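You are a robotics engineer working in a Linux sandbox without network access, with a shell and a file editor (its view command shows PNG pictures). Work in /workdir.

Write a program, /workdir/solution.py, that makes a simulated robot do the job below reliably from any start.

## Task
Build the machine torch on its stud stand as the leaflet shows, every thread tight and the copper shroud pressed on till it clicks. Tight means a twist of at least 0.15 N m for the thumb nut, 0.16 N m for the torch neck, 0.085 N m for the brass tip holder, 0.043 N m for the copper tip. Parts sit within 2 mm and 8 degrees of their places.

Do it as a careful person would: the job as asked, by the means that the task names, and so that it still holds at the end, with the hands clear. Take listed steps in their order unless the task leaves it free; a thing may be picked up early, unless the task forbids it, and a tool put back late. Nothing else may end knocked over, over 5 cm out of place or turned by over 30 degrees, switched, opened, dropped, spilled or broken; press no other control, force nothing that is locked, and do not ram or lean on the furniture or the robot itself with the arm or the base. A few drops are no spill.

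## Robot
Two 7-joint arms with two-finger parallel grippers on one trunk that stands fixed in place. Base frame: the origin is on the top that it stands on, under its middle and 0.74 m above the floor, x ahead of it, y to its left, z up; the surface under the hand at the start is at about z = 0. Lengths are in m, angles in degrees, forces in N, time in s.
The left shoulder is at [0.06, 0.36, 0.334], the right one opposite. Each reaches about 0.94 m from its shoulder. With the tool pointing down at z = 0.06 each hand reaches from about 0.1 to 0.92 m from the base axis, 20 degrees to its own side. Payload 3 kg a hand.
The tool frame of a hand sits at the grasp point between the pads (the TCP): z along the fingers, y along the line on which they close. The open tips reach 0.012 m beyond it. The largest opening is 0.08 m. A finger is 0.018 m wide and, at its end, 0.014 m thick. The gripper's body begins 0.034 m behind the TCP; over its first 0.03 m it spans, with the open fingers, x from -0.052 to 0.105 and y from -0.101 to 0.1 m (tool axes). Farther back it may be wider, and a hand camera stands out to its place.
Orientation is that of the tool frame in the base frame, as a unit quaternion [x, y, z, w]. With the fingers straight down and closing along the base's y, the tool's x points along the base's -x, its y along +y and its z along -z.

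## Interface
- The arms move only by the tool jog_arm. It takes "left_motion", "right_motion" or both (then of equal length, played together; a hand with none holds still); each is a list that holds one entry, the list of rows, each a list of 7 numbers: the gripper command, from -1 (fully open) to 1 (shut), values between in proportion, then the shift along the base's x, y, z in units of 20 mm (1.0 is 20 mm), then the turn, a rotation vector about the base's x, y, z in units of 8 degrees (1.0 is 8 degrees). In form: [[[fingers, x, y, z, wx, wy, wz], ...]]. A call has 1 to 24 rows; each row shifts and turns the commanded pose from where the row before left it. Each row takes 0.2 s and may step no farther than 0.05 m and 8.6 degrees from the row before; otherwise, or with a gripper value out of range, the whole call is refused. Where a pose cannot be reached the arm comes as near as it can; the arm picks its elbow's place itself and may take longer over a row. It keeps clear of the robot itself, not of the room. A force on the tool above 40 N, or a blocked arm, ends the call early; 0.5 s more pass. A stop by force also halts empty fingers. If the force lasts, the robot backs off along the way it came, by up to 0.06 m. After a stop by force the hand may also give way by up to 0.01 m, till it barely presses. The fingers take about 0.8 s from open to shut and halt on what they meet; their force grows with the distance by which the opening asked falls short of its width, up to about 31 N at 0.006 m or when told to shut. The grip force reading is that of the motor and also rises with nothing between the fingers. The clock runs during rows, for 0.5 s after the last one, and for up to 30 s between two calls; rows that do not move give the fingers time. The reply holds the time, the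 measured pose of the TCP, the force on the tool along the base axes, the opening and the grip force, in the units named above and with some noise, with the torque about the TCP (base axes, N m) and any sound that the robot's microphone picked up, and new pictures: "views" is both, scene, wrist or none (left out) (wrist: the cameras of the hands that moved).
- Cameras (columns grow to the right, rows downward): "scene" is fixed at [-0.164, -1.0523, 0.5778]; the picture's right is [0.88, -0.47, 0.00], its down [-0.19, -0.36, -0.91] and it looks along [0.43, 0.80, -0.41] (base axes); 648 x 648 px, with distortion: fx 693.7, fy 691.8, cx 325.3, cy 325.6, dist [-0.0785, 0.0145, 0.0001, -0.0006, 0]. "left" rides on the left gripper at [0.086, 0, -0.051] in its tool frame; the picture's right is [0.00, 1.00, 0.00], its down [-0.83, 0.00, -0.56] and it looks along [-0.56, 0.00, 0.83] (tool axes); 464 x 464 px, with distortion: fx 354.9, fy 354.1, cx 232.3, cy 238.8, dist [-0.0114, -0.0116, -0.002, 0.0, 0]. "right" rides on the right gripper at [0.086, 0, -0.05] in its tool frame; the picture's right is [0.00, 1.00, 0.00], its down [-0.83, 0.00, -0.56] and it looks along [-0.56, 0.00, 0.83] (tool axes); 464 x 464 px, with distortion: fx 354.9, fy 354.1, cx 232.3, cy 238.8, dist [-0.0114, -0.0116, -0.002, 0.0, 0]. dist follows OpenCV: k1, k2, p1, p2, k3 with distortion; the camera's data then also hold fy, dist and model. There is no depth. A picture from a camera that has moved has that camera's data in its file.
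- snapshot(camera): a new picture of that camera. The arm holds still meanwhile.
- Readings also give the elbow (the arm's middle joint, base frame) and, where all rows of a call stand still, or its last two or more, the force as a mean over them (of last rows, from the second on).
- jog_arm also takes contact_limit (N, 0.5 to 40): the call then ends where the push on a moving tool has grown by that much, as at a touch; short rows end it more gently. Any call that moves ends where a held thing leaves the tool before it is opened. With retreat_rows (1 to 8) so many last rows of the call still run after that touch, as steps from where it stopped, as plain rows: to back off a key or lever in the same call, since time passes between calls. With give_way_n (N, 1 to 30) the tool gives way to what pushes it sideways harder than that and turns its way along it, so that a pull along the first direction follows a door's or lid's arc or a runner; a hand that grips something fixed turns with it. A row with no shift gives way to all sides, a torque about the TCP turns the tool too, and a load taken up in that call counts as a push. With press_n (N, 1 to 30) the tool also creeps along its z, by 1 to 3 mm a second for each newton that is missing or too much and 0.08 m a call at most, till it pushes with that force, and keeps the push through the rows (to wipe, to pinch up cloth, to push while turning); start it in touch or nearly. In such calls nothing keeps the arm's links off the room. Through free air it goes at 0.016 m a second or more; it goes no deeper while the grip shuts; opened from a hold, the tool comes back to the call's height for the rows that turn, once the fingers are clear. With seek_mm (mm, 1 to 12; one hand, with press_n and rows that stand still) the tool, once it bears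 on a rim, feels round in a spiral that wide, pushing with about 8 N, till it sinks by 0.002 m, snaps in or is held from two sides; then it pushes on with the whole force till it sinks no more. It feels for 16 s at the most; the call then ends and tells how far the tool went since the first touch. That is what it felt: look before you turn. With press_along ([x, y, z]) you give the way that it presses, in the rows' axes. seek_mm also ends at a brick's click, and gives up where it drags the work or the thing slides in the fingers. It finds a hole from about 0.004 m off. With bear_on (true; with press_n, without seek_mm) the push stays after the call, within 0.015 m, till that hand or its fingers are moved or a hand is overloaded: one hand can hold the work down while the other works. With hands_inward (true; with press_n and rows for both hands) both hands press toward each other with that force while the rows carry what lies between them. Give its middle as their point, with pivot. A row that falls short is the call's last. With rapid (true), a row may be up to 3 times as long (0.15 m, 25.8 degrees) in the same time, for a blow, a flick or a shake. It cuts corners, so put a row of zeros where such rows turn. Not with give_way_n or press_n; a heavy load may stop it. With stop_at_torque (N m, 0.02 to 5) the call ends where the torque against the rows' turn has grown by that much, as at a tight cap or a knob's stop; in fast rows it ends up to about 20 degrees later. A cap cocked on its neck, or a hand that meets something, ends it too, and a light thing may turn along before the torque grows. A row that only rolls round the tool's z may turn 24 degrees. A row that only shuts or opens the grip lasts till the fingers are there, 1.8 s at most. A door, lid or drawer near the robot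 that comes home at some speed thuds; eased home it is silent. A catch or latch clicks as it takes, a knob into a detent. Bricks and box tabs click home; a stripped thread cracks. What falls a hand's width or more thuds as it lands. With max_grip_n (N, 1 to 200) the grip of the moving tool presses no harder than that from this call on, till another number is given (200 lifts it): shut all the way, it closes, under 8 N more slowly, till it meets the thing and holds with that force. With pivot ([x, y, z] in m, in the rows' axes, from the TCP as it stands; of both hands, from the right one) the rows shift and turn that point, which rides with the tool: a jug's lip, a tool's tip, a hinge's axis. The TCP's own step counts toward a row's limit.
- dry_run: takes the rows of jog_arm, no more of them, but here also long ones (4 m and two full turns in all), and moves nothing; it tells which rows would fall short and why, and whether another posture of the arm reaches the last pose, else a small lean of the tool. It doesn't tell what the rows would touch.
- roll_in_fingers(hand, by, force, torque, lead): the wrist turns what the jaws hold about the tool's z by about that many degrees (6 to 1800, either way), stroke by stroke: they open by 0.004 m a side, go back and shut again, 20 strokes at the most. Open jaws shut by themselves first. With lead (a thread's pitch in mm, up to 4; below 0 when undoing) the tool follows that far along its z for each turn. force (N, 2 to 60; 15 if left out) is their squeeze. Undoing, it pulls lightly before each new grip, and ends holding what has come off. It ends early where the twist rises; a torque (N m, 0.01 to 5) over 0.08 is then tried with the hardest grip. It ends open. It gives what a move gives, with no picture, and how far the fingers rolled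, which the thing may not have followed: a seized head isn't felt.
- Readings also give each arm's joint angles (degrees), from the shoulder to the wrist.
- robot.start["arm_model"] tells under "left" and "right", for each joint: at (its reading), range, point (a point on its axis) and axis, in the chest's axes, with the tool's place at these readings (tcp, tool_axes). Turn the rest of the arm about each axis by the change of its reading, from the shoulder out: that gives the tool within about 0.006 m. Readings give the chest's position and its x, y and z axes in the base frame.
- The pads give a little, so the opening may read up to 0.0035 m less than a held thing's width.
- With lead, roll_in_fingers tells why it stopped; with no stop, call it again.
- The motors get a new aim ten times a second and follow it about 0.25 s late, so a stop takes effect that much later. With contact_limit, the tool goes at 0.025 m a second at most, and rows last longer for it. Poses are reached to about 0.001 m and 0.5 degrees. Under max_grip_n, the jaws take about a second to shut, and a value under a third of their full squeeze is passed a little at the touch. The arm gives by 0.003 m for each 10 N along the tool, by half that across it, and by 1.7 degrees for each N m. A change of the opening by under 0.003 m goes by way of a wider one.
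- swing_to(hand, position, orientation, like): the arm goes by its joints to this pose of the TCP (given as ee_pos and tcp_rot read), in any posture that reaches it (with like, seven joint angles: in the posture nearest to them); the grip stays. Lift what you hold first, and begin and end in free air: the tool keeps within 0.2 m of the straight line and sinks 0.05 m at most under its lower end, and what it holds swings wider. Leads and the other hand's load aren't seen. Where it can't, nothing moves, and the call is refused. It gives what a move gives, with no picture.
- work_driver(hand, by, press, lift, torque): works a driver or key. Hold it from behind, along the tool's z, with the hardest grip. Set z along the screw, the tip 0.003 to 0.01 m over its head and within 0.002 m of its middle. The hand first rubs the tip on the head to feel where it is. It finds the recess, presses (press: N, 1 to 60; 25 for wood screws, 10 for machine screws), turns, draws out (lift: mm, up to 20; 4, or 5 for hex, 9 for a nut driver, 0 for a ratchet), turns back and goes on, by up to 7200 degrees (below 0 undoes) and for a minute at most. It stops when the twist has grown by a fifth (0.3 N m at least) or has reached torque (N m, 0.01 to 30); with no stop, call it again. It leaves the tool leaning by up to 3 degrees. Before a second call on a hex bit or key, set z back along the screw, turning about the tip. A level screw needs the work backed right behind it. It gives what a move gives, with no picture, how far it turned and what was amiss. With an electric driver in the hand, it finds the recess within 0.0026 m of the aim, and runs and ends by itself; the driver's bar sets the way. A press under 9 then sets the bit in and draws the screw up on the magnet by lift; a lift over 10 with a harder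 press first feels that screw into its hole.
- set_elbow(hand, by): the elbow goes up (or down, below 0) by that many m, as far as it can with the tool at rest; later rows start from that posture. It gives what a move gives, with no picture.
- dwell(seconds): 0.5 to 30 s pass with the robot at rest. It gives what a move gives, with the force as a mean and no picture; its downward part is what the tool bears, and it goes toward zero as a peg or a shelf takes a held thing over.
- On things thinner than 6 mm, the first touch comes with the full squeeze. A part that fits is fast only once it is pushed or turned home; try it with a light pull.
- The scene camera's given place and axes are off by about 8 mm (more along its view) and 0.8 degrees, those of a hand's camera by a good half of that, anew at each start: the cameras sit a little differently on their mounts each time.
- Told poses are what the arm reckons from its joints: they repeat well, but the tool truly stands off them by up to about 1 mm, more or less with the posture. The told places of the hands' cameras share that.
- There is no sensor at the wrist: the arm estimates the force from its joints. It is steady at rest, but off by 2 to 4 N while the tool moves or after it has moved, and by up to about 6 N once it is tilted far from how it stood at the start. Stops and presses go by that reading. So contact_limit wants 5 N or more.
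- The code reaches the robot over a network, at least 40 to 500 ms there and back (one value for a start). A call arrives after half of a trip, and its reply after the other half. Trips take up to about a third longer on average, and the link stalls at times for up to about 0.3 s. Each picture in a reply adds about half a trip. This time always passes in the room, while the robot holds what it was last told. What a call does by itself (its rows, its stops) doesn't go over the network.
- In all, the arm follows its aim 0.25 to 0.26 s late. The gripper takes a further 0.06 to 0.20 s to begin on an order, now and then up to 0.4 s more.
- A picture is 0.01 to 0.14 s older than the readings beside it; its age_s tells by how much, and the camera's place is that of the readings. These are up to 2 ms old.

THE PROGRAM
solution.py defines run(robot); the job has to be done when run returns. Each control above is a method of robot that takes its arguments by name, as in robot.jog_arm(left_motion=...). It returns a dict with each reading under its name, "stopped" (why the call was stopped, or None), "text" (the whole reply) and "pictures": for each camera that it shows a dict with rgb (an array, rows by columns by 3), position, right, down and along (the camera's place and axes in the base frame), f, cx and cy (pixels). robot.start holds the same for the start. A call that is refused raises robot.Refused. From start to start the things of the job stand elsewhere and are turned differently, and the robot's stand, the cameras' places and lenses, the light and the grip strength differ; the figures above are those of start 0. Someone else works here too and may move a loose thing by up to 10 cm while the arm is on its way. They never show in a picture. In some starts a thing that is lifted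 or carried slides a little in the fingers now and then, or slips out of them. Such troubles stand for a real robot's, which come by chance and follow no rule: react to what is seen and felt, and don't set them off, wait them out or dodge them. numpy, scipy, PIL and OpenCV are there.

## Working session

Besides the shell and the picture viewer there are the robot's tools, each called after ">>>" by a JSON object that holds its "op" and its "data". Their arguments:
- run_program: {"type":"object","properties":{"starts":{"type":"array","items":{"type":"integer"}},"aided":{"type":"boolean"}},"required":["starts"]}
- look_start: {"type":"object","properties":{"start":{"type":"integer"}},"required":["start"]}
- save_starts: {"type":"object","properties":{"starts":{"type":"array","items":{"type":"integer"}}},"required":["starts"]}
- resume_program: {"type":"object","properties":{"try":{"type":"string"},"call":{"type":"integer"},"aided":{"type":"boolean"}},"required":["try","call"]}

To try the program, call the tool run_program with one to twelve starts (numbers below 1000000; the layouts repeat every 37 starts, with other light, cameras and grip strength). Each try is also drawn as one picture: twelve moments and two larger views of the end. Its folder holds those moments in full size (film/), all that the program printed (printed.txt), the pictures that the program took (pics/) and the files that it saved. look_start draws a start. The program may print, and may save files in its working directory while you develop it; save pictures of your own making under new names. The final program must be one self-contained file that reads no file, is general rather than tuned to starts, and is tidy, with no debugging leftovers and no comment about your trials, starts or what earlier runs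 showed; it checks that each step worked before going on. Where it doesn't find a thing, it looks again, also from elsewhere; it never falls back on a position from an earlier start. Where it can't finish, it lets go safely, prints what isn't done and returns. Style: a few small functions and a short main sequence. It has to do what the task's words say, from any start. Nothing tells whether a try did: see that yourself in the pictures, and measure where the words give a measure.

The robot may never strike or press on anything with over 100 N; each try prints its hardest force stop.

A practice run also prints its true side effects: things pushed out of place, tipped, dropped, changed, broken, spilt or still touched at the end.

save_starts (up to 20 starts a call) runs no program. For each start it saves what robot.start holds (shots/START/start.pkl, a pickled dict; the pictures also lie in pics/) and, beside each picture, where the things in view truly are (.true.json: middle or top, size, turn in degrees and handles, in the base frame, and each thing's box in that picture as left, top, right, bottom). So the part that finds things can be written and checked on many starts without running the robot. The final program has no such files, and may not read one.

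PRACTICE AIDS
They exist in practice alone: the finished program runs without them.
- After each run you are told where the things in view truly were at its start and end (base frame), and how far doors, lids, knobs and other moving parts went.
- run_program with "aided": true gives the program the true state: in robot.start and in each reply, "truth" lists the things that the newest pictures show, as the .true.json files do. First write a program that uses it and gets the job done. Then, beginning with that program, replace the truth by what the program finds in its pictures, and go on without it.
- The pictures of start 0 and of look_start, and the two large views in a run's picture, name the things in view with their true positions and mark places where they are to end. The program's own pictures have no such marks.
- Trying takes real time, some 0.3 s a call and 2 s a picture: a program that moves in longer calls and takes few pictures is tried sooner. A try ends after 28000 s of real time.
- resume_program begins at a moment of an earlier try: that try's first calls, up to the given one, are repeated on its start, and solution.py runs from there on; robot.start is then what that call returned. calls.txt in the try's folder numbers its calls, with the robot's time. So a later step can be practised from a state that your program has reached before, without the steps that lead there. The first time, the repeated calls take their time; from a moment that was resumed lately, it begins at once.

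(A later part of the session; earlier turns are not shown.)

```bash
cd /workdir; cat dev/lg.sh; for r in 029_start37 029_start76 029_start82; do echo == $r; grep -a -B5 "MISHAP" runs/$r/log.txt | cut -c1-260 | head -75; done
```

```text
#!/bin/bash
grep -v "swing_to \(left\|right\)\[.*N *$" /workdir/runs/$1/log.txt | sed -e "s/jog_arm //; s/'\(left\|right\)_motion': /\1 /; s/ rt=[0-9]*//; s/ t=None//; s/{'camera': '\([a-z]*\)'}/\1/; s/\"[a-z]* joints allow a turn about the tool's z of: \([^\"]*\)\"//; s/'//g" | cut -c1-${2:-330}
== 029_start37
RAKE thumb nut right [  0.  -1.  -1. 162.  -3.  73.   2.] [27. 59.  0.] 35 55
#127 t=None rt=293 snapshot {'camera': 'right'}   
   check_grip 0.69 0.7 [0.  0.3 0.4] [0.1 0.2 0.3] -0.1  <-0 0 -1 t35/35>
#128 t=220.9 rt=296 jog_arm {'right_motion': '2x[1.0, -0.334, -0.02, -0.681, 0.001, -0.002, -0.001]', 'contact_limit': 8} p=[0.2088, -0.3704, 0.0979] F=[0.7, 0.5, -6.2] M=[-0.1, 0.35, 0.26] g=0.0262 29.0N STOP 2 (right hand): TOUCH  
#129 t=221.7 rt=297 jog_arm {'right_motion': '1x[1, 0, 0, 0, 0, 0, 0]'} p=[0.2088, -0.3704, 0.0983] F=[0.0, 0.6, -5.1] M=[-0.08, 0.2, 0.19] g=0.0262 28.5N   
MISHAP the right hand is held up
--
RAKE thumb nut left [68. 57.  1. 66. 45. 73. 80.] [27. 59.  0.] 35 44
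#179 t=None rt=410 snapshot {'camera': 'left'}   
   check_grip 0.71 0.82 [-0.7 -0.4 -0.9] [-0.5 -0.5 -1.1] -0.3  <1 0 -1 t35/35>
#180 t=325.0 rt=412 jog_arm {'left_motion': '1x[1.0, -0.382, -0.065, -1.142, -0.001, 0.001, 0.001]', 'contact_limit': 8} p=[0.2055, -0.3679, 0.1094] F=[0.6, 0.2, -1.5] M=[0.06, -0.24, -0.03] g=0.0263 28.1N STOP 1 (left hand): TOUCH  
#181 t=325.9 rt=413 jog_arm {'left_motion': '1x[1, 0, 0, 0, 0, 0, 0]'} p=[0.2048, -0.3684, 0.1103] F=[1.9, 0.7, -1.5] M=[0.08, -0.14, -0.1] g=0.0263 28.1N   
MISHAP the left hand is held up
--
RAKE thumb nut right [ 23.  -4.   1. 165.   5.  72.  23.] [30. 17.  0.] 35 53
#300 t=None rt=621 snapshot {'camera': 'right'}   
   check_grip 0.84 0.84 [-0.3  0.2  0.2] [-0.4  0.2  0.3] 0.1  <-0 0 -1 t35/35>
#301 t=543.7 rt=623 jog_arm {'right_motion': '1x[1.0, -0.595, -0.199, -1.258, -0.001, -0.001, 0.002]', 'contact_limit': 8} p=[0.1889, -0.2874, 0.1114] F=[0.6, 1.6, -5.1] M=[-0.29, 0.36, 0.28] g=0.0265 28.1N STOP 1 (right hand): TOUCH  
#302 t=544.6 rt=624 jog_arm {'right_motion': '1x[1, 0, 0, 0, 0, 0, 0]'} p=[0.1889, -0.2874, 0.1117] F=[2.7, 2.0, -6.2] M=[-0.4, 0.47, 0.15] g=0.0265 28.8N   
MISHAP the right hand is held up
--
#352 t=643.0 rt=717 swing_to left[56, 46, 1, 76, 11, 59, 80] p=[0.4448, -0.2704, 0.1473] F=[0.9, 0.9, -3.0] M=[-0.08, 0.28, 0.01] g=0.0263 28.1N   
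#353 t=647.0 rt=721 swing_to left[42, 43, 37, 104, 4, 38, -53] p=[0.1673, -0.2889, 0.1056] F=[1.0, 1.6, -1.3] M=[0.16, 0.01, -0.01] g=0.0265 28.4N   
RAKE thumb nut left [ 43.  43.  37. 104.   4.  39. -53.] [34.  9.  0.] 35 27
#354 t=None rt=723 snapshot {'camera': 'left'}   
   check_grip 0.12 0.12 [-0.1  0.3 -1.5] [ 0.   0.3 -0.6] 2.0  <-5 -3 5 t35/14>
MISHAP the torch neck has shifted in the fingers
--
#677 t=1342.1 rt=1575 jog_arm {'right_motion': '17x[1.0, 0.0, 0.0, -0.116, 0.0, 0.0, 0.0]', 'contact_limit': 12} p=[0.2902, -0.1662, 0.0738] F=[1.6, -1.0, 0.1] M=[0.02, 0.25, 0.11] g=0.0496 28.1N   
#678 t=1347.6 rt=1583 jog_arm {'right_motion': '24x[1.0, 0.0, 0.0, -0.052, 0.0, 0.0, 0.0]', 'contact_limit': 12} p=[0.2902, -0.1662, 0.0738] F=[1.5, -0.4, -0.6] M=[-0.03, 0.24, 0.1] g=0.0496 28.1N   
#679 t=1352.5 rt=1590 jog_arm {'right_motion': '21x[1.0, 0.0, 0.0, -0.052, 0.0, 0.0, 0.0]', 'contact_limit': 12} p=[0.2902, -0.1662, 0.0738] F=[1.0, -0.3, -0.8] M=[0.0, 0.18, 0.11] g=0.0496 28.0N   
   lower 44.5
#680 t=1356.2 rt=1595 jog_arm {'right_motion': '15x[1.0, 0.0, 0.0, 0.422, 0.0, 0.0, 0.0]'} p=[0.2905, -0.166, 0.1997] F=[0.7, 0.0, -3.4] M=[-0.08, 0.2, -0.22] g=0.0496 27.6N   
MISHAP the insulating plate does not go on
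--
#1115 t=2027.2 rt=2595 jog_arm {'left_motion': '1x[0.228, 0.0, 0.0, 0.0, 0.0, 0.0, 0.0]'} p=[0.2892, -0.227, 0.0866] F=[0.3, -1.3, -1.2] M=[0.31, 0.01, 0.01] g=0.0309 0.1N   
#1116 t=2030.2 rt=2598 jog_arm {'left_motion': '11x[0.228, -0.0, -0.0, 0.0, -0.009, -0.008, 2.729]'} p=[0.2896, -0.228, 0.0841] F=[-0.4, -0.5, -0.9] M=[0.12, -0.05, -0.13] g=0.0309 0.1N   
#1117 t=None rt=2599 snapshot {'camera': 'left'}   
   stroke height 5.54 0.31 [ 76.  35.  -7. 108.   6.  38.  80.] <0 -0 1 t0/0>
#1118 t=2031.5 rt=2600 jog_arm {'left_motion': '1x[0.228, 0.052, -0.06, 0.203, -0.021, 0.024, 0.007]'} p=[0.291, -0.2296, 0.0884] F=[-0.4, -0.3, -1.9] M=[0.12, -0.08, -0.12] g=0.0309 0.1N   
MISHAP the left hand is held up
--
#1163 t=2100.9 rt=2704 jog_arm {'left_motion': '1x[0.228, 0.0, 0.0, 0.0, 0.0, 0.0, 0.0]'} p=[0.2901, -0.228, 0.0838] F=[0.3, 0.4, -2.1] M=[0.01, 0.02, -0.01] g=0.0309 0.0N   
#1164 t=2103.8 rt=2707 jog_arm {'left_motion': '11x[0.228, -0.0, 0.0, 0.0, -0.0, 0.0, 2.727]'} p=[0.2901, -0.2273, 0.0835] F=[0.3, -0.1, -1.8] M=[0.08, 0.04, 0.05] g=0.0309 0.0N   
#1165 t=None rt=2708 snapshot {'camera': 'left'}   
   stroke height 0.67 0.67 [ 79.  35. -10. 109.  10.  37.  77.] <0 -0 -1 t0/0>
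#1166 t=2105.2 rt=2709 jog_arm {'left_motion': '1x[0.228, -0.001, 0.003, 0.015, 0.0, -0.0, -0.001]'} p=[0.2899, -0.2274, 0.0835] F=[0.8, -0.4, -2.3] M=[0.06, 0.12, -0.03] g=0.0309 0.0N   
MISHAP the left hand is held up
--
#1294 t=2295.8 rt=2990 jog_arm {'left_motion': '1x[0.228, 0.0, 0.0, 0.0, 0.0, 0.0, 0.0]'} p=[0.2906, -0.132, 0.0855] F=[0.5, -0.4, 0.2] M=[0.02, 0.0, -0.05] g=0.0309 0.0N   
#1295 t=2298.7 rt=2993 jog_arm {'left_motion': '11x[0.228, -0.0, 0.0, 0.0, -0.0, 0.0, 2.729]'} p=[0.2902, -0.1324, 0.0855] F=[0.0, 0.2, -0.6] M=[0.05, 0.01, -0.09] g=0.0309 0.0N   
#1296 t=None rt=2994 snapshot {'camera': 'left'}   
   stroke height 2.3 0.69 [ 78.  24. -13. 128.  11.  29.  72.] <0 -0 -0 t0/0>
#1297 t=2300.1 rt=2995 jog_arm {'left_motion': '1x[0.228, -0.002, 0.006, 0.0, 0.0, -0.0, -0.014]'} p=[0.2903, -0.1323, 0.0854] F=[0.4, 0.2, -0.3] M=[0.09, 0.06, -0.03] g=0.0309 0.1N   
MISHAP the left hand is held up
--
#1342 t=2371.0 rt=3092 jog_arm {'left_motion': '1x[0.228, 0.0, 0.0, 0.0, 0.0, 0.0, 0.0]'} p=[0.2902, -0.1322, 0.0822] F=[0.5, -1.2, -1.2] M=[0.27, -0.05, -0.01] g=0.0309 0.0N   
#1343 t=2373.9 rt=3094 jog_arm {'left_motion': '11x[0.228, -0.0, -0.0, 0.0, -0.0, -0.0, 2.732]'} p=[0.29, -0.1324, 0.083] F=[-0.1, 0.1, -1.3] M=[-0.01, 0.0, 0.04] g=0.0309 0.0N   
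#1344 t=None rt=3095 snapshot {'camera': 'left'}   
   stroke height -0.57 0.74 [ 79.  24. -13. 128.  12.  29.  72.] <0 -0 -1 t0/0>
#1345 t=2375.1 rt=3096 jog_arm {'left_motion': '1x[0.228, -0.003, 0.012, 0.007, -0.0, -0.0, -0.048]'} p=[0.2899, -0.1325, 0.0819] F=[-0.1, 0.0, -0.6] M=[0.14, 0.02, -0.04] g=0.0309 0.0N   
MISHAP the left hand is held up
--
#1469 t=2567.8 rt=3313 jog_arm {'left_motion': '1x[0.06, 0.0, 0.0, 0.0, 0.0, 0.0, 0.0]'} p=[0.2907, -0.1806, 0.1408] F=[-0.3, -0.4, -1.4] M=[0.01, -0.11, -0.02] g=0.0377 0.0N   
#1470 t=2570.6 rt=3314 jog_arm {'left_motion': '10x[0.06, 0.0, -0.0, 0.0, 0.0, -0.0, 2.999]'} p=[0.2908, -0.1805, 0.1411] F=[-0.8, -0.3, -0.7] M=[0.13, -0.12, 0.06] g=0.0377 0.2N   
#1471 t=None rt=3315 snapshot {'camera': 'left'}   
   stroke height 1.27 0.82 [ 74.  22.  -7. 119.   5.  39.  78.] <-0 -1 0 t0/0>
#1472 t=2571.9 rt=3316 jog_arm {'left_motion': '1x[0.06, -0.0, -0.003, 0.0, 0.0, 0.0, 0.012]'} p=[0.2909, -0.1804, 0.141] F=[-0.5, -0.4, -0.6] M=[0.05, -0.16, -0.03] g=0.0377 0.0N   
MISHAP the left hand is held up
--
#1805 t=3082.8 rt=3899 jog_arm {'left_motion': '1x[0.528, 0.0, 0.0, 0.0, 0.0, 0.0, 0.0]'} p=[0.2899, -0.1803, 0.1853] F=[-0.2, -0.7, 0.2] M=[0.3, -0.07, 0.09] g=0.0192 0.1N   
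#1806 t=3085.5 rt=3901 jog_arm {'left_motion': '10x[0.528, 0.0, 0.0, 0.0, 0.0, 0.0, 2.995]'} p=[0.2897, -0.1806, 0.1849] F=[0.5, -0.4, 0.5] M=[0.12, 0.0, -0.02] g=0.0192 0.0N   
#1807 t=None rt=3902 snapshot {'camera': 'left'}   
   stroke height 0.48 0.73 [ 76.  18. -10. 119.   4.  44.  79.] <-0 -1 -0 t0/0>
#1808 t=3086.8 rt=3902 jog_arm {'left_motion': '1x[0.528, -0.0, 0.001, 0.019, 0.0, 0.0, 0.051]'} p=[0.29, -0.1805, 0.185] F=[0.1, -0.3, 0.0] M=[0.07, -0.1, 0.05] g=0.0192 0.1N   
== 029_start76
#152 t=279.4 rt=324 jog_arm {'right_motion': '2x[1.0, 0.0, 0.002, 0.75, 0.0, 0.0, 0.0]'} p=[0.2346, 0.1063, 0.074] F=[-0.6, -0.5, -0.6] M=[0.15, -0.01, -0.14] g=0.0493 33.2N   
#153 t=None rt=325 snapshot {'camera': 'right'}   
   check_grip 0.71 0.77 [-0.   0.5  0.1] [-0.1  0.5  0.3] 0.4  <-1 -1 -1 t0/0>
#154 t=282.9 rt=329 swing_to right[43, -20, 0, 171, 0, 29, -47] p=[0.2907, -0.1444, 0.1575] F=[0.6, 0.5, 0.5] M=[0.13, 0.03, -0.16] g=0.0 23.4N STOP stopped (right hand): the held thing left the tool {'stopped (right hand)': 'the held thing left the tool; the 
#155 t=284.0 rt=330 jog_arm {'right_motion': '1x[1, 0, 0, 0, 0, 0, 0]'} p=[0.2907, -0.1442, 0.1575] F=[0.7, 0.7, 0.9] M=[0.14, 0.04, -0.19] g=0.0 23.8N   
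MISHAP the insulating plate slipped out of the fingers
--
#578 t=980.6 rt=1115 jog_arm {'left_motion': '1x[0.228, 0.0, 0.0, 0.0, 0.0, 0.0, 0.0]'} p=[0.2901, -0.178, 0.0846] F=[1.7, 1.8, -1.6] M=[-0.1, 0.21, 0.14] g=0.0309 0.0N   
#579 t=983.8 rt=1117 jog_arm {'left_motion': '11x[0.228, -0.0, 0.0, 0.0, -0.0, 0.0, 2.73]'} p=[0.2899, -0.1782, 0.0842] F=[0.5, 1.4, -1.6] M=[-0.06, 0.01, 0.0] g=0.0309 0.0N   
#580 t=None rt=1119 snapshot {'camera': 'left'}   
   stroke height 1.47 0.66 [ 79.  29. -11. 119.  10.  32.  76.] <0 0 0 t0/0>
#581 t=985.4 rt=1120 jog_arm {'left_motion': '1x[0.228, -0.0, 0.0, 0.005, 0.0, -0.0, -0.027]'} p=[0.2901, -0.1781, 0.0841] F=[1.0, 2.4, -1.2] M=[-0.13, 0.05, 0.0] g=0.0309 0.1N   
MISHAP the left hand is held up
--
#709 t=1198.7 rt=1431 jog_arm {'left_motion': '1x[0.228, 0.0, 0.0, 0.0, 0.0, 0.0, 0.0]'} p=[0.2898, -0.0822, 0.0871] F=[1.0, 1.4, -0.9] M=[-0.02, 0.1, 0.0] g=0.0309 0.0N   
#710 t=1201.9 rt=1434 jog_arm {'left_motion': '11x[0.228, -0.0, -0.0, 0.0, -0.0, -0.0, 2.73]'} p=[0.2899, -0.0819, 0.0874] F=[2.4, 0.6, -1.7] M=[0.04, 0.16, -0.1] g=0.0309 0.0N   
#711 t=None rt=1435 snapshot {'camera': 'left'}   
   stroke height 4.01 0.65 [ 78.  18. -14. 137.  10.  25.  71.] <0 0 -0 t0/0>
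#712 t=1203.6 rt=1436 jog_arm {'left_motion': '1x[0.228, 0.0, -0.002, 0.006, 0.0, -0.0, -0.025]'} p=[0.2901, -0.0817, 0.0873] F=[2.2, 1.0, -2.2] M=[-0.04, 0.15, -0.08] g=0.0309 0.0N   
MISHAP the left hand is held up
--
#763 t=1292.6 rt=1559 jog_arm {'left_motion': '1x[0.228, 0.0, 0.0, 0.0, 0.0, 0.0, 0.0]'} p=[0.2904, -0.0817, 0.0834] F=[0.8, 2.1, -0.7] M=[-0.12, 0.04, 0.03] g=0.0304 0.2N   
#764 t=1295.6 rt=1562 jog_arm {'left_motion': '11x[0.228, -0.0, -0.0, 0.0, -0.0, -0.0, 2.73]'} p=[0.2906, -0.0816, 0.0834] F=[2.8, 0.7, -1.0] M=[-0.06, 0.3, 0.03] g=0.0304 0.0N   
#765 t=None rt=1564 snapshot {'camera': 'left'}   
   stroke height 0.59 0.74 [ 72.  19.  -9. 137.   7.  24.  73.] <0 0 0 t0/0>
#766 t=1297.2 rt=1565 jog_arm {'left_motion': '1x[0.228, -0.001, 0.004, 0.033, -0.0, -0.0, -0.025]'} p=[0.2907, -0.0816, 0.0834] F=[2.6, 1.2, -0.7] M=[-0.11, 0.26, 0.07] g=0.0304 0.1N   
MISHAP the left hand is held up
--
#1211 t=2042.2 rt=2744 jog_arm {'left_motion': '1x[0.528, 0.0, 0.0, 0.0, 0.0, 0.0, 0.0]'} p=[0.2896, -0.1291, 0.1859] F=[1.9, 0.7, -0.9] M=[0.09, 0.16, 0.07] g=0.0192 0.0N  {'stops so far': '1, the hardest at 40 N'} 
#1212 t=2045.3 rt=2747 jog_arm {'left_motion': '11x[0.528, -0.0, -0.0, 0.0, -0.0, -0.0, 2.729]'} p=[0.2899, -0.1292, 0.1854] F=[0.7, 0.9, -0.3] M=[0.01, 0.05, 0.02] g=0.0192 0.1N  {'stops so far': '1, the hardest at 40 N'} 
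#1213 t=None rt=2748 snapshot {'camera': 'left'}   
   stroke height 0.62 0.51 [ 68.  11.  -3. 129.   0.  40.  80.] <-0 -0 0 t0/0>
#1214 t=2046.9 rt=2749 jog_arm {'left_motion': '1x[0.528, -0.001, 0.004, 0.03, 0.0, -0.0, -0.022]'} p=[0.2903, -0.1291, 0.1856] F=[0.4, 0.6, -0.2] M=[0.02, -0.02, 0.0] g=0.0192 0.0N  {'stops so far': '1, the hardest at 40 N'} 
MISHAP the left hand is held up
--
#1276 t=2149.4 rt=2897 jog_arm {'left_motion': '2x[0.097, -0.559, -0.067, -0.97, 0.0, 0.0, 0.035]'} p=[0.1939, -0.3209, 0.0667] F=[0.4, 1.0, -0.6] M=[0.07, 0.05, 0.15] g=0.0357 0.0N  {'stops so far': '1, the hardest at 40 N'} 
#1277 t=None rt=2898 snapshot {'camera': 'left'}   
   home_in 0.81 0.82 [-0.1  0.6  0.2] [ 0.  -0.   1.5] <0 1 0 t0/0>
#1278 t=2151.6 rt=2899 jog_arm {'left_motion': '1x[0.097, -0.445, -0.062, -0.78, 0.0, -0.0, 0.113]', 'contact_limit': 10} p=[0.1853, -0.322, 0.0506] F=[0.9, 0.4, -0.2] M=[0.21, 0.16, -0.02] g=0.0357 0.1N  {'stops so far': '1, the hardest at 40 N'} 
#1279 t=2152.7 rt=2900 jog_arm {'left_motion': '1x[0.097, -0.295, -0.052, -0.52, -0.0, -0.0, -0.0]', 'contact_limit': 8} p=[0.1817, -0.3226, 0.045] F=[1.6, 0.2, -1.1] M=[0.1, 0.17, -0.03] g=0.0357 0.1N  {'left hand out of reach, approached as far as the arm ca
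MISHAP the left hand is held up
--
#1300 t=2188.7 rt=2938 jog_arm {'left_motion': '2x[0.097, -0.535, -0.19, -0.972, 0.0, 0.0, 0.013]'} p=[0.1928, -0.318, 0.066] F=[0.1, -0.2, -0.4] M=[0.16, -0.16, -0.08] g=0.0357 0.0N  {'stops so far': '1, the hardest at 40 N'} 
#1301 t=None rt=2939 snapshot {'camera': 'left'}   
   home_in 0.75 0.77 [-0.2  0.5  0.4] [0.  0.  0.9] <0 1 0 t0/0>
#1302 t=2190.9 rt=2941 jog_arm {'left_motion': '1x[0.097, -0.418, -0.14, -0.765, 0.0, -0.0, 0.088]', 'contact_limit': 10} p=[0.1851, -0.3204, 0.0512] F=[0.4, -1.1, -0.3] M=[0.14, -0.03, -0.09] g=0.0357 0.1N  {'stops so far': '1, the hardest at 40 N'} 
#1303 t=2192.0 rt=2942 jog_arm {'left_motion': '1x[0.097, -0.279, -0.109, -0.52, 0.0, -0.0, 0.0]', 'contact_limit': 8} p=[0.181, -0.3218, 0.0452] F=[0.2, -0.7, -0.5] M=[0.3, 0.01, -0.03] g=0.0357 0.0N  {'left hand out of reach, approached as far as the arm can
MISHAP the left hand is held up
== 029_start82
#552 t=883.0 rt=975 jog_arm {'left_motion': '1x[0.228, 0.0, 0.0, 0.0, 0.0, 0.0, 0.0]'} p=[0.2896, -0.1277, 0.0848] F=[0.0, -0.4, 1.4] M=[0.02, -0.08, -0.02] g=0.0308 0.0N   
#553 t=885.9 rt=977 jog_arm {'left_motion': '11x[0.228, -0.0, -0.0, 0.0, -0.0, -0.0, 2.728]'} p=[0.2898, -0.1274, 0.0845] F=[0.9, 0.3, -0.1] M=[-0.11, -0.05, 0.11] g=0.0308 0.0N   
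#554 t=None rt=978 snapshot {'camera': 'left'}   
   stroke height 1.83 0.68 [ 76.  23. -11. 129.   9.  28.  73.] <-1 1 -1 t0/0>
#555 t=887.2 rt=979 jog_arm {'left_motion': '1x[0.228, 0.0, -0.004, -0.002, 0.0, -0.0, -0.013]'} p=[0.2898, -0.1273, 0.0845] F=[0.9, 0.2, 0.4] M=[-0.13, -0.08, 0.11] g=0.0308 0.0N   
MISHAP the left hand is held up
--
#659 t=1048.7 rt=1226 swing_to right[54, -5, 0, 154, 1, 33, -157] p=[0.2958, -0.0293, 0.1621] F=[0.4, 1.5, 0.5] M=[-0.11, 0.06, 0.12] g=0.0304 0.0N   
#660 t=None rt=1227 snapshot {'camera': 'right'}   
#661 t=1052.2 rt=1229 swing_to right[54, -7, 0, 157, 3, 30, -69] p=[0.2929, -0.0364, 0.1616] F=[0.5, 2.6, -0.2] M=[-0.2, 0.1, 0.16] g=0.0304 0.2N   
#662 t=None rt=1230 snapshot {'camera': 'right'}   
   in place 0.19 [ 1.1 -0.5  7.8] 2.1 <1 -0 6 t2/180>
MISHAP the thumb nut is not in its place
```

```bash
cd /workdir; f(){ awk -v a=$2 -v b=$3 '/^#[0-9]+ /{n=substr($1,2)+0} n>=a&&n<=b' runs/$1/log.txt | sed -e "s/jog_arm //; s/'\(left\|right\)_motion': /\1 /; s/ rt=[0-9]*//; s/ t=None//; s/{'camera': '\([a-z]*\)'}/\1/; s/'//g; s/{stops so far[^}]*}//" | cut -c1-${4:-250}; }; declare -f f > dev/f.sh; f 029_start37 1150 1166; echo; f 029_start37 652 680 420; echo; grep -a -B3 -A3 "40 N" runs/029_start76/log.txt | head -8 | cut -c1-420
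```

```text
#1150 t=2080.4 {left 10x[1.0, 0.0, -0.0, -0.003, 0.0, -0.0, -3.0]} p=[0.2902, -0.2281, 0.0857] F=[0.3, -0.1, -1.3] M=[0.27, 0.02, -0.06] g=0.021 11.4N   
#1151 t=2081.4 {left 1x[0.228, 0.0, 0.0, 0.0, 0.0, 0.0, 0.0]} p=[0.2902, -0.2282, 0.0857] F=[0.1, -1.7, -1.5] M=[0.38, 0.06, -0.06] g=0.0309 0.0N   
#1152 t=2084.3 {left 10x[0.228, -0.0, 0.0, 0.0, -0.0, 0.0, 2.999]} p=[0.2897, -0.2288, 0.0859] F=[-0.5, -0.5, -2.2] M=[0.08, -0.04, -0.05] g=0.0309 0.1N   
#1153 snapshot left   
   stroke height 1.76 0.68 [ 80.  35. -11. 108.  10.  38.  76.] <0 -0 -1 t0/0>
#1154 t=2085.6 {left 1x[0.228, -0.001, 0.005, 0.0, 0.0, -0.0, 0.012]} p=[0.2897, -0.2286, 0.0857] F=[-0.3, -0.6, -2.5] M=[0.14, 0.04, -0.08] g=0.0309 0.1N   
#1155 t=2087.3 {left 1x[1.0, 0.0, 0.0, 0.0, 0.0, 0.0, 0.0], max_grip_n: 14} p=[0.2902, -0.228, 0.0858] F=[-0.2, 0.1, -1.6] M=[0.04, 0.03, -0.01] g=0.021 11.7N   
#1156 t=2090.0 {left 10x[1.0, 0.0, -0.0, -0.003, 0.0, -0.0, -3.0]} p=[0.2901, -0.2277, 0.0849] F=[-0.5, 1.1, 1.9] M=[0.14, 0.02, 0.0] g=0.021 12.6N   
#1157 t=2091.1 {left 1x[0.228, 0.0, 0.0, 0.0, 0.0, 0.0, 0.0]} p=[0.29, -0.2278, 0.0839] F=[0.0, 0.0, -0.5] M=[0.05, 0.06, 0.03] g=0.0309 0.0N   
#1158 t=2094.0 {left 11x[0.228, -0.0, 0.0, 0.0, -0.0, 0.0, 2.727]} p=[0.29, -0.2279, 0.0851] F=[0.2, -0.6, -1.2] M=[0.2, 0.02, -0.07] g=0.0309 0.1N   
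#1159 snapshot left   
   stroke height 1.03 0.7 [ 80.  35. -12. 109.  11.  37.  76.] <0 -0 -0 t0/0>
#1160 t=2095.2 {left 1x[0.228, 0.0, -0.002, -0.003, 0.0, -0.0, -0.001]} p=[0.2896, -0.2279, 0.0849] F=[0.2, -0.5, -1.4] M=[0.18, 0.11, -0.03] g=0.0309 0.1N   
#1161 t=2097.1 {left 1x[1.0, 0.0, 0.0, 0.0, 0.0, 0.0, 0.0], max_grip_n: 14} p=[0.2898, -0.2279, 0.0841] F=[-0.3, -0.3, -1.6] M=[0.16, 0.18, 0.0] g=0.021 12.4N   
#1162 t=2099.8 {left 10x[1.0, 0.0, -0.0, -0.003, 0.0, -0.0, -3.0]} p=[0.2901, -0.228, 0.0838] F=[0.4, 0.1, -1.7] M=[0.03, 0.15, 0.06] g=0.021 12.3N   
#1163 t=2100.9 {left 1x[0.228, 0.0, 0.0, 0.0, 0.0, 0.0, 0.0]} p=[0.2901, -0.228, 0.0838] F=[0.3, 0.4, -2.1] M=[0.01, 0.02, -0.01] g=0.0309 0.0N   
#1164 t=2103.8 {left 11x[0.228, -0.0, 0.0, 0.0, -0.0, 0.0, 2.727]} p=[0.2901, -0.2273, 0.0835] F=[0.3, -0.1, -1.8] M=[0.08, 0.04, 0.05] g=0.0309 0.0N   
#1165 snapshot left   
   stroke height 0.67 0.67 [ 79.  35. -10. 109.  10.  37.  77.] <0 -0 -1 t0/0>
#1166 t=2105.2 {left 1x[0.228, -0.001, 0.003, 0.015, 0.0, -0.0, -0.001]} p=[0.2899, -0.2274, 0.0835] F=[0.8, -0.4, -2.3] M=[0.06, 0.12, -0.03] g=0.0309 0.0N   
MISHAP the left hand is held up

#652 t=1253.3 {right 17x[1.0, 0.0, 0.0, -0.113, 0.0, 0.0, 0.0], contact_limit: 12} p=[0.2902, -0.1659, 0.0728] F=[-1.1, 0.5, -1.5] M=[-0.1, -0.03, 0.03] g=0.0496 27.7N   
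#653 t=1258.8 {right 24x[1.0, 0.0, 0.0, -0.052, 0.0, 0.0, 0.0], contact_limit: 12} p=[0.2902, -0.1659, 0.0728] F=[0.1, 1.1, -0.7] M=[-0.18, 0.13, -0.01] g=0.0496 27.6N   
#654 t=1263.5 {right 20x[1.0, 0.0, 0.0, -0.052, 0.0, 0.0, 0.0], contact_limit: 12} p=[0.2902, -0.1659, 0.0728] F=[0.7, -0.1, -0.3] M=[-0.06, 0.21, 0.04] g=0.0496 28.2N   
   lower 43.5
#655 t=1267.0 {right 14x[1.0, 0.0, 0.0, 0.448, 0.0, 0.0, 0.0]} p=[0.2905, -0.1658, 0.1989] F=[0.0, -0.3, -4.3] M=[-0.01, 0.03, -0.1] g=0.0496 28.0N   
#656 t=1267.9 {right 1x[1.0, 0.01, 0.005, 0.002, 0.015, 0.029, 0.007]} p=[0.2907, -0.1652, 0.1982] F=[-0.4, -0.1, -2.3] M=[-0.01, -0.04, 0.0] g=0.0496 28.1N   
#657 t=1270.8 swing_to right[-90, 53, 119, 168, -53, 59, -113] p=[0.2909, -0.1652, 0.1985] F=[1.0, -1.4, -0.1] M=[0.08, 0.17, -0.04] g=0.0496 27.6N   
#658 snapshot right   
#659 t=1273.8 swing_to right[-90, 53, 119, 168, -53, 59, -193] p=[0.291, -0.1649, 0.1979] F=[-0.7, -1.1, 0.3] M=[0.14, 0.07, 0.03] g=0.0496 27.9N   
#660 t=1275.6 {right 3x[1.0, -0.013, -0.014, -1.411, -0.005, -0.012, 0.006]} p=[0.2901, -0.1659, 0.1143] F=[0.7, -1.5, 0.8] M=[0.11, 0.12, 0.11] g=0.0496 28.9N   
#661 snapshot right   
   check_grip 0.77 0.78 [-0.   0.4  0.8] [0.1 0.4 1.2] 0.7  <1 -1 -0 t0/1>
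   aim 2 0.75 [-0.1 -0.   0.3] [ 0.   -0.   -0.07]
#662 t=1277.2 {right 1x[1.0, 0.002, -0.001, 0.013, 0.01, -0.0, -0.004]} p=[0.2901, -0.1658, 0.1141] F=[-0.5, -1.2, -0.5] M=[0.12, 0.05, 0.07] g=0.0496 28.7N   
#663 t=1278.1 {right 1x[1.0, 0.0, 0.0, -0.8, 0.0, 0.0, -0.0]} p=[0.2902, -0.1657, 0.0986] F=[1.9, -1.3, -1.1] M=[0.12, 0.23, 0.04] g=0.0496 27.8N   
#664 snapshot right   
   check_grip 0.79 0.79 [-0.   0.4  1. ] [0.  0.5 1.3] 0.7  <1 -1 -1 t0/1>
   aim 3 0.74 [-0.1  0.   0.1] [ 0.   -0.   -0.09]
#665 t=1279.8 {right 1x[1.0, 0.01, -0.0, -0.154, 0.01, -0.0, 0.011]} p=[0.2909, -0.1661, 0.0955] F=[1.0, -2.6, 1.2] M=[0.21, 0.11, 0.06] g=0.0496 28.2N   
#666 t=1285.3 {right 24x[1.0, 0.0, 0.0, -0.118, -0.0, 0.0, -0.0], contact_limit: 6} p=[0.2903, -0.1662, 0.0747] F=[-0.9, -1.7, 0.3] M=[-0.13, 0.21, 0.03] g=0.0496 27.9N   
#667 t=1286.5 {right 2x[1.0, 0.0, 0.0, -0.118, -0.0, 0.0, -0.0], contact_limit: 6} p=[0.2903, -0.1662, 0.0747] F=[-1.2, -1.3, 0.2] M=[-0.17, 0.19, 0.02] g=0.0496 28.6N   
#668 t=1292.0 {right 24x[1.0, 0.0, 0.0, -0.052, -0.0, 0.0, -0.0], contact_limit: 6} p=[0.2903, -0.1662, 0.0747] F=[-1.4, -1.3, 0.7] M=[-0.17, 0.14, 0.02] g=0.0496 27.9N   
#669 t=1297.1 {right 22x[1.0, 0.0, 0.0, -0.052, -0.0, 0.0, -0.0], contact_limit: 6} p=[0.2903, -0.1662, 0.0747] F=[-1.4, -1.8, 1.0] M=[-0.12, 0.13, 0.02] g=0.0496 28.1N   
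   lower 45.4 of 62.8 [-0.4 -0.4]
#670 t=1309.8 {right 2x[1, 0, 0, 0, 0, 0, 0], press_n: 8, seek_mm: 3, press_along: [0, 0, -1]} p=[0.2902, -0.1662, 0.0738] F=[0.6, -0.3, -1.3] M=[-0.11, 0.18, 0.15] g=0.0496 28.2N  {right hand out of reach, approached as far as the arm can: "row 1, 2 (row 1: the arm would meet the robots body; short by 0.0 m and 0.0 degrees)"} 
#671 snapshot right   
   check_grip 0.7 0.72 [-0.   0.7  1.1] [0.2 0.7 1.4] 0.7  <1 -1 -1 t0/1>
   sought 44.5 [-0.4 -0.4]
#672 t=1314.4 {right 17x[1.0, 0.0, 0.0, -0.116, 0.0, 0.0, 0.0], contact_limit: 12} p=[0.2902, -0.1662, 0.0738] F=[0.5, -0.5, -0.2] M=[-0.07, 0.16, 0.13] g=0.0496 28.3N   
#673 t=1319.9 {right 24x[1.0, 0.0, 0.0, -0.052, 0.0, 0.0, 0.0], contact_limit: 12} p=[0.2902, -0.1662, 0.0738] F=[1.1, -0.1, 0.5] M=[-0.1, 0.22, 0.16] g=0.0496 28.0N   
#674 t=1324.8 {right 21x[1.0, 0.0, 0.0, -0.052, 0.0, 0.0, 0.0], contact_limit: 12} p=[0.2902, -0.1662, 0.0738] F=[1.9, 0.6, 0.0] M=[-0.2, 0.3, 0.16] g=0.0496 27.5N   
   lower 44.5
#675 t=1337.5 {right 2x[1, 0, 0, 0, 0, 0, 0], press_n: 8, seek_mm: 3, press_along: [0, 0, -1]} p=[0.2902, -0.1662, 0.0738] F=[1.7, 0.0, -0.3] M=[-0.08, 0.27, 0.13] g=0.0496 28.1N  {right hand out of reach, approached as far as the arm can: "row 1, 2 (row 1: the arm would meet the robots body; short by 0.0 m and 0.0 degrees)"} 
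#676 snapshot right   
   check_grip 0.74 0.75 [-0.   0.7  1.1] [0.2 0.6 1.4] 0.7  <1 -1 -1 t0/1>
   sought 44.5 [-0.4 -0.4]
#677 t=1342.1 {right 17x[1.0, 0.0, 0.0, -0.116, 0.0, 0.0, 0.0], contact_limit: 12} p=[0.2902, -0.1662, 0.0738] F=[1.6, -1.0, 0.1] M=[0.02, 0.25, 0.11] g=0.0496 28.1N   
#678 t=1347.6 {right 24x[1.0, 0.0, 0.0, -0.052, 0.0, 0.0, 0.0], contact_limit: 12} p=[0.2902, -0.1662, 0.0738] F=[1.5, -0.4, -0.6] M=[-0.03, 0.24, 0.1] g=0.0496 28.1N   
#679 t=1352.5 {right 21x[1.0, 0.0, 0.0, -0.052, 0.0, 0.0, 0.0], contact_limit: 12} p=[0.2902, -0.1662, 0.0738] F=[1.0, -0.3, -0.8] M=[0.0, 0.18, 0.11] g=0.0496 28.0N   
   lower 44.5
#680 t=1356.2 {right 15x[1.0, 0.0, 0.0, 0.422, 0.0, 0.0, 0.0]} p=[0.2905, -0.166, 0.1997] F=[0.7, 0.0, -3.4] M=[-0.08, 0.2, -0.22] g=0.0496 27.6N   
MISHAP the insulating plate does not go on

   stroke height 0.82 0.84 [ 77.  16. -12. 129.   6.  35.  76.] <-0 -0 -0 t0/0>
#909 t=1547.6 rt=1932 jog_arm {'left_motion': '1x[0.06, -0.002, 0.009, 0.062, -0.0, 0.0, -0.03]'} p=[0.2898, -0.1293, 0.1405] F=[0.7, 0.1, -2.2] M=[0.15, 0.03, 0.0] g=0.0374 0.0N   
#910 t=1549.2 rt=1935 jog_arm {'left_motion': '1x[1.0, 0.0, 0.0, 0.0, 0.0, 0.0, 0.0]', 'max_grip_n': 14} p=[0.2898, -0.1293, 0.1404] F=[0.9, -0.1, -2.3] M=[0.15, 0.04, -0.01] g=0.0263 12.9N   
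#911 t=1550.5 rt=1938 jog_arm {'left_motion': '10x[1.0, 0.0, -0.0, -0.007, 0.0, -0.0, -3.0]'} p=[0.2903, -0.1294, 0.1403] F=[2.7, 0.8, -1.1] M=[0.02, 0.26, -0.1] g=0.0264 13.1N STOP 3 (left hand): the force on the tool passed its limit at 40 N (the readings are from after the stop) {'stops so far': '1, the hardest at 40 N'} 
#912 t=1551.7 rt=1941 jog_arm {'left_motion': '1x[0.06, 0.0, 0.0, 0.0, 0.0, 0.0, 0.0]'} p=[0.2903, -0.1293, 0.1403] F=[2.1, 1.4, -0.9] M=[-0.03, 0.22, 0.01] g=0.0374 0.0N  {'stops so far': '1, the hardest at 40 N'} 
#913 t=1552.7 rt=1942 jog_arm {'left_motion': '1x[0.06, 0.0, 0.0, 0.0, 0.0, 0.005, 2.268]'} p=[0.2895, -0.1297, 0.1402] F=[1.3, 1.3, -1.0] M=[-0.03, 0.08, -0.03] g=0.0374 0.1N  {'stops so far': '1, the hardest at 40 N'} 
#914 t=None rt=1943 snapshot {'camera': 'left'}   
   stroke height 0.87 0.84 [ 76.  16. -11. 129.   5.  35.  76.] <-0 -0 -0 t0/0>
```

```bash
cd /workdir; . dev/f.sh; grep -av "^#[0-9]" runs/029_start37/log.txt | grep -av "stroke h\|THING" | cut -c1-170 | sed -n 1,135p
```

```text
CHECKPOINT clear_the_stand  cpu=39 90
ASIDE thumb nut [ 0.167 -0.347  0.007]
   refresh thumb nut True 0.49 [ 167.7 -348.     7.2] [ 0.5 -0.9  0.2] 7 <1 0 -1 t7/0>
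   refresh copper shroud False 0.69 [ 234.5 -252.9   28.9] [-0.1 -0.5 -0.3] 0 <0 0 -0 t0/0>
   refresh copper tip False 0.74 [ 207.4 -423.7   14.5] [ 0.3 -0.5  0.1] 0 <0 0 -1 t0/0>
   refresh thumb nut False 0.55 [ 247.4 -368.1   18.9] [-0.1 -0.2  0.1] 0 <0 -0 -1 t0/0>
ASIDE thumb nut [ 0.168 -0.348  0.007]
   refresh torch neck True 0.71 [ 317.1 -338.5   54.2] [-0.  -0.1  0.6] 0 <0 0 -1 t0/0>
   refresh copper shroud False 0.77 [ 235.  -252.9   29.2] [0.5 0.  0.4] 0 <1 0 0 t0/0>
   refresh gas diffuser False 0.91 [ 375.3 -408.6   21.7] [-0.7  0.4  0.5] 0 <0 0 -0 t0/0>
   refresh thumb nut False 0.46 [ 247.3 -367.8   19. ] [-0.1  0.3  0.1] 0 <0 0 -1 t0/0>
PICK torch neck right 4.7 20.0 [ 1.4  0.  70.2] 20
   home_in 0.73 0.67 [ 0.6 -0.   0.3] [-0. -0. -0.] <1 0 -1 t0/0>
   home_in 0.73 0.75 [ 0.5 -0.1 -0.3] [-0.  -0.   0.1] <1 0 -1 t0/0>
   check_grip 0.71 0.71 [-0.  -0.   0.2] [-0.  -0.   0.2] -0.2  <1 0 -1 t0/0>
RAKE thumb nut right [  0.  -1.  -1. 162.  -3.  73.   2.] [27. 59.  0.] 35 55
   check_grip 0.69 0.7 [0.  0.3 0.4] [0.1 0.2 0.3] -0.1  <-0 0 -1 t35/35>
MISHAP the right hand is held up
ASIDE thumb nut [ 0.168 -0.348  0.007]
   refresh thumb nut True 0.5 [ 167.7 -347.9    7.8] [-0.1  0.1  0.5] 0 <1 0 -0 t0/0>
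   refresh copper tip False 0.66 [ 207.4 -423.7   14.4] [ 0.  -0.  -0.1] 0 <0 0 -1 t0/0>
ASIDE thumb nut [ 0.168 -0.348  0.008]
   refresh torch neck True 0.74 [ 409.2 -284.8   42.5] [0.9 0.7 0.1] 0 <0 0 -0 t0/0>
   refresh neck plate False 0.63 [ 380.2 -196.6   23.2] [ 0.3 -0.2  1.3] 5 <1 -1 0 t5/4>
PICK torch neck left 6.1 10.0 [ 0.7  0.  68.3] 10
   home_in 0.75 0.69 [-0.5 -0.1 -0.2] [ 0.  -0.  -0.9] <-0 0 -1 t0/0>
   home_in 0.74 0.76 [-0.5 -0.2 -0.6] [ 0.   0.  -1.2] <-0 -0 -1 t0/0>
   check_grip 0.77 0.85 [ 0.  -0.2 -0.6] [ 0.1 -0.2 -0.7] -0.0  <-0 -0 0 t0/1>
RAKE thumb nut left [68. 57.  1. 66. 45. 73. 80.] [27. 59.  0.] 35 44
   check_grip 0.71 0.82 [-0.7 -0.4 -0.9] [-0.5 -0.5 -1.1] -0.3  <1 0 -1 t35/35>
MISHAP the left hand is held up
ASIDE thumb nut [ 0.168 -0.348  0.008]
#- swing_to left[69, 39, 8, 126, -16, -30, -180] REFUSED it found no way there; nothing moved
#- swing_to left[69, 39, 8, 126, -16, -30, -180] REFUSED it found no way there; nothing moved
#- swing_to left[107, 36, -24, 111, 135, 17, 52] REFUSED it found no way there; nothing moved
#- swing_to left[106, 34, -24, 112, 134, 16, 52] REFUSED it found no way there; nothing moved
#- swing_to left[107, 36, -24, 111, 135, 17, 52] REFUSED it found no way there; nothing moved
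#- swing_to left[106, 34, -24, 112, 134, 16, 52] REFUSED it found no way there; nothing moved
#- swing_to left[107, 36, -24, 111, 135, 17, 52] REFUSED it found no way there; nothing moved
#- swing_to left[79, 34, 4, 106, 149, 7, 24] REFUSED it found no way there; nothing moved
#- swing_to left[85, 34, -2, 108, 145, 9, 31] REFUSED it found no way there; nothing moved
#- swing_to left[91, 33, -8, 110, 142, 11, 37] REFUSED it found no way there; nothing moved
#- swing_to left[98, 33, -15, 111, 138, 13, 43] REFUSED it found no way there; nothing moved
#- swing_to left[79, 34, 4, 106, 149, 7, 24] REFUSED it found no way there; nothing moved
#- swing_to left[85, 34, -2, 108, 145, 9, 31] REFUSED it found no way there; nothing moved
#- swing_to left[91, 33, -8, 110, 142, 11, 37] REFUSED it found no way there; nothing moved
#- swing_to left[76, 35, 7, 106, 151, 7, 21] REFUSED it found no way there; nothing moved
#- swing_to left[83, 34, 0, 107, 147, 9, 28] REFUSED it found no way there; nothing moved
#- swing_to left[90, 34, -7, 109, 143, 11, 35] REFUSED it found no way there; nothing moved
#- swing_to left[97, 33, -14, 111, 139, 13, 42] REFUSED it found no way there; nothing moved
#- swing_to left[76, 35, 7, 106, 151, 7, 21] REFUSED it found no way there; nothing moved
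#- swing_to left[83, 34, 0, 107, 147, 9, 28] REFUSED it found no way there; nothing moved
#- swing_to left[90, 34, -7, 109, 143, 11, 35] REFUSED it found no way there; nothing moved
#- swing_to left[54, 42, 28, 126, 5, -29, -207] REFUSED it found no way there; nothing moved
#- swing_to left[54, 39, 27, 128, 2, -28, -204] REFUSED it found no way there; nothing moved
#- swing_to left[54, 42, 28, 126, 5, -29, -207] REFUSED it found no way there; nothing moved
#- swing_to left[54, 39, 27, 128, 2, -28, -204] REFUSED it found no way there; nothing moved
#- swing_to left[54, 42, 28, 126, 5, -29, -207] REFUSED it found no way there; nothing moved
   refresh thumb nut True 0.38 [ 167.4 -347.9    7.5] [-0.3 -0.  -0.3] 0 <0 0 -1 t0/0>
ASIDE thumb nut [ 0.167 -0.348  0.007]
   refresh torch neck True 0.72 [ 411.4 -283.3   42.5] [ 3.2 -1.   0.3] 0 <0 -0 -1 t0/0>
   refresh neck plate False 0.64 [ 380.2 -196.6   23.2] [-0. -0.  0.] 4 <1 -1 0 t4/4>
PICK torch neck right 5.1 20.0 [ 1.4  0.  71.2] 20
   home_in 0.66 0.62 [ 0.1  0.4 -0.4] [ 0.  -0.  -0.3] <1 0 -1 t0/0>
   home_in 0.67 0.7 [-0.   0.4 -0.7] [ 0.  -0.  -0.3] <0 0 -1 t0/0>
   check_grip 0.7 0.69 [-0.1 -0.4 -0.1] [-0.2 -0.5 -0. ] 0.0  <1 0 -1 t0/0>
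RAKE thumb nut right [  4.  -0.  -4. 162.  -3.  73.   2.] [27. 59.  0.] 35 55
   check_grip 0.68 0.69 [-0.   0.6 -0.2] [-0.2  0.5 -0. ] 0.1  <-0 0 -1 t35/35>
   check_grip 0.35 0.78 [ 0.3  0.2 -0.2] [-3.   0.3 -1.1] -7.6 TURNED <-1 -0 -2 t27/27>
   refresh thumb nut True 0.37 [ 167.4 -296.5    6.9] [-25.4  -3.   -0.5] 0 <0 0 -1 t0/0>
   refresh copper shroud False 0.75 [ 234.7 -253.    28.5] [-0.3 -0.1 -0.7] 0 <1 0 -0 t0/0>
ASIDE thumb nut [ 0.167 -0.297  0.007]
   refresh torch neck True 0.68 [ 407.2 -281.8   42.2] [-0.4  0.2  0.7] 0 <0 0 -1 t0/0>
   refresh neck plate False 0.61 [ 380.  -196.9   23.2] [-0.2 -0.2 -0.1] 4 <1 -1 0 t4/4>
PICK torch neck right 5.4 20.0 [-2.6  0.  71.2] 20
   home_in 0.69 0.58 [0.4 0.1 0.1] [ 0.  -0.  -0.2] <1 0 -1 t0/0>
   home_in 0.72 0.75 [ 0.3  0.1 -0.1] [ 0.  -0.  -0.3] <1 0 -1 t0/0>
   check_grip 0.78 0.8 [-0.2  0.1 -0.1] [-0.3  0.1 -0. ] 0.0  <1 -0 -1 t0/0>
RAKE thumb nut right [ 23.  -4.   1. 165.   5.  72.  23.] [30. 17.  0.] 35 53
   check_grip 0.84 0.84 [-0.3  0.2  0.2] [-0.4  0.2  0.3] 0.1  <-0 0 -1 t35/35>
MISHAP the right hand is held up
ASIDE thumb nut [ 0.167 -0.297  0.007]
   refresh thumb nut True 0.46 [ 167.5 -296.6    6.8] [ 0.1 -0.1 -0.2] 6 <1 0 -1 t6/0>
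   refresh copper shroud False 0.81 [ 234.5 -253.    28.6] [-0.2 -0.   0.1] 0 <1 -0 -0 t0/0>
ASIDE thumb nut [ 0.168 -0.297  0.007]
   refresh torch neck True 0.58 [ 439.4 -273.1   42.3] [3.5 0.3 0. ] 0 <0 -0 -1 t0/0>
   refresh neck plate False 0.67 [ 380.3 -196.3   23.2] [0.3 0.5 0. ] 4 <1 -0 0 t4/4>
PICK torch neck left 5.6 10.0 [ 0.7  0.  63.3] 10
   home_in 0.75 0.71 [-0.7 -0.5 -0.3] [ 0.  -0.  -0.8] <-0 -1 -1 t0/0>
   home_in 0.71 0.67 [-0.7 -0.3  0.1] [ 0.   0.  -1.2] <-0 -0 -1 t0/0>
   check_grip 0.79 0.79 [ 0.1 -0.7  0.4] [ 0.2 -0.7  0.2] -0.2  <1 -1 0 t0/0>
RAKE thumb nut left [ 43.  43.  37. 104.   4.  39. -53.] [34.  9.  0.] 35 27
   check_grip 0.12 0.12 [-0.1  0.3 -1.5] [ 0.   0.3 -0.6] 2.0  <-5 -3 5 t35/14>
MISHAP the torch neck has shifted in the fingers
ASIDE thumb nut [ 0.168 -0.297  0.007]
#- swing_to left[52, 37, 23, 118, -46, 8, -158] REFUSED it found no way there; nothing moved
#- swing_to left[50, 35, 25, 120, -44, 9, -159] REFUSED it found no way there; nothing moved
#- swing_to left[48, 34, 26, 122, -43, 9, -160] REFUSED it found no way there; nothing moved
#- swing_to left[52, 37, 23, 118, -46, 8, -158] REFUSED it found no way there; nothing moved
#- swing_to left[50, 35, 25, 120, -44, 9, -159] REFUSED it found no way there; nothing moved
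#- swing_to left[48, 34, 26, 122, -43, 9, -160] REFUSED it found no way there; nothing moved
#- swing_to left[52, 37, 23, 118, -46, 8, -158] REFUSED it found no way there; nothing moved
#- swing_to left[50, 35, 25, 120, -44, 9, -159] REFUSED it found no way there; nothing moved
#- swing_to left[47, 39, 28, 117, -54, 11, -152] REFUSED it found no way there; nothing moved
#- swing_to left[47, 38, 28, 118, -52, 11, -154] REFUSED it found no way there; nothing moved
#- swing_to left[47, 36, 28, 119, -49, 10, -156] REFUSED it found no way there; nothing moved
#- swing_to left[47, 35, 28, 120, -47, 10, -158] REFUSED it found no way there; nothing moved
#- swing_to left[47, 39, 28, 117, -54, 11, -152] REFUSED it found no way there; nothing moved
#- swing_to left[47, 38, 28, 118, -52, 11, -154] REFUSED it found no way there; nothing moved
#- swing_to left[47, 36, 28, 119, -49, 10, -156] REFUSED it found no way there; nothing moved
#- swing_to left[35, 77, 67, 74, -48, 80, 67] REFUSED it found no way there; nothing moved
#- swing_to left[35, 77, 67, 74, -48, 80, 67] REFUSED it found no way there; nothing moved
#- swing_to left[21, 58, 58, 114, -86, 33, -138] REFUSED it found no way there; nothing moved
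#- swing_to left[18, 55, 61, 117, -83, 33, -140] REFUSED it found no way there; nothing moved
#- swing_to left[21, 58, 58, 114, -86, 33, -138] REFUSED it found no way there; nothing moved
#- swing_to left[18, 55, 61, 117, -83, 33, -140] REFUSED it found no way there; nothing moved
#- swing_to left[21, 58, 58, 114, -86, 33, -138] REFUSED it found no way there; nothing moved
#- swing_to left[61, 35, 15, 121, -26, 5, -172] REFUSED it found no way there; nothing moved
#- swing_to left[59, 33, 17, 122, -26, 5, -172] REFUSED it found no way there; nothing moved
#- swing_to left[57, 31, 19, 123, -27, 6, -172] REFUSED it found no way there; nothing moved
#- swing_to left[61, 35, 15, 121, -26, 5, -172] REFUSED it found no way there; nothing moved
#- swing_to left[59, 33, 17, 122, -26, 5, -172] REFUSED it found no way there; nothing moved
#- swing_to left[57, 31, 19, 123, -27, 6, -172] REFUSED it found no way there; nothing moved
#- swing_to left[61, 35, 15, 121, -26, 5, -172] REFUSED it found no way there; nothing moved
#- swing_to left[59, 33, 17, 122, -26, 5, -172] REFUSED it found no way there; nothing moved
#- swing_to left[47, 39, 28, 117, -54, 11, -152] REFUSED it found no way there; nothing moved
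#- swing_to left[49, 37, 26, 119, -48, 10, -156] REFUSED it found no way there; nothing moved
#- swing_to left[51, 35, 24, 120, -42, 9, -161] REFUSED it found no way there; nothing moved
#- swing_to left[53, 33, 22, 122, -36, 8, -165] REFUSED it found no way there; nothing moved
#- swing_to left[47, 39, 28, 117, -54, 11, -152] REFUSED it found no way there; nothing moved
#- swing_to left[49, 37, 26, 119, -48, 10, -156] REFUSED it found no way there; nothing moved
#- swing_to left[51, 35, 24, 120, -42, 9, -161] REFUSED it found no way there; nothing moved
#- swing_to left[35, 77, 67, 74, -48, 80, 67] REFUSED it found no way there; nothing moved
#- swing_to left[35, 77, 67, 74, -48, 80, 67] REFUSED it found no way there; nothing moved
#- swing_to left[21, 58, 58, 114, -86, 33, -138] REFUSED it found no way there; nothing moved
```

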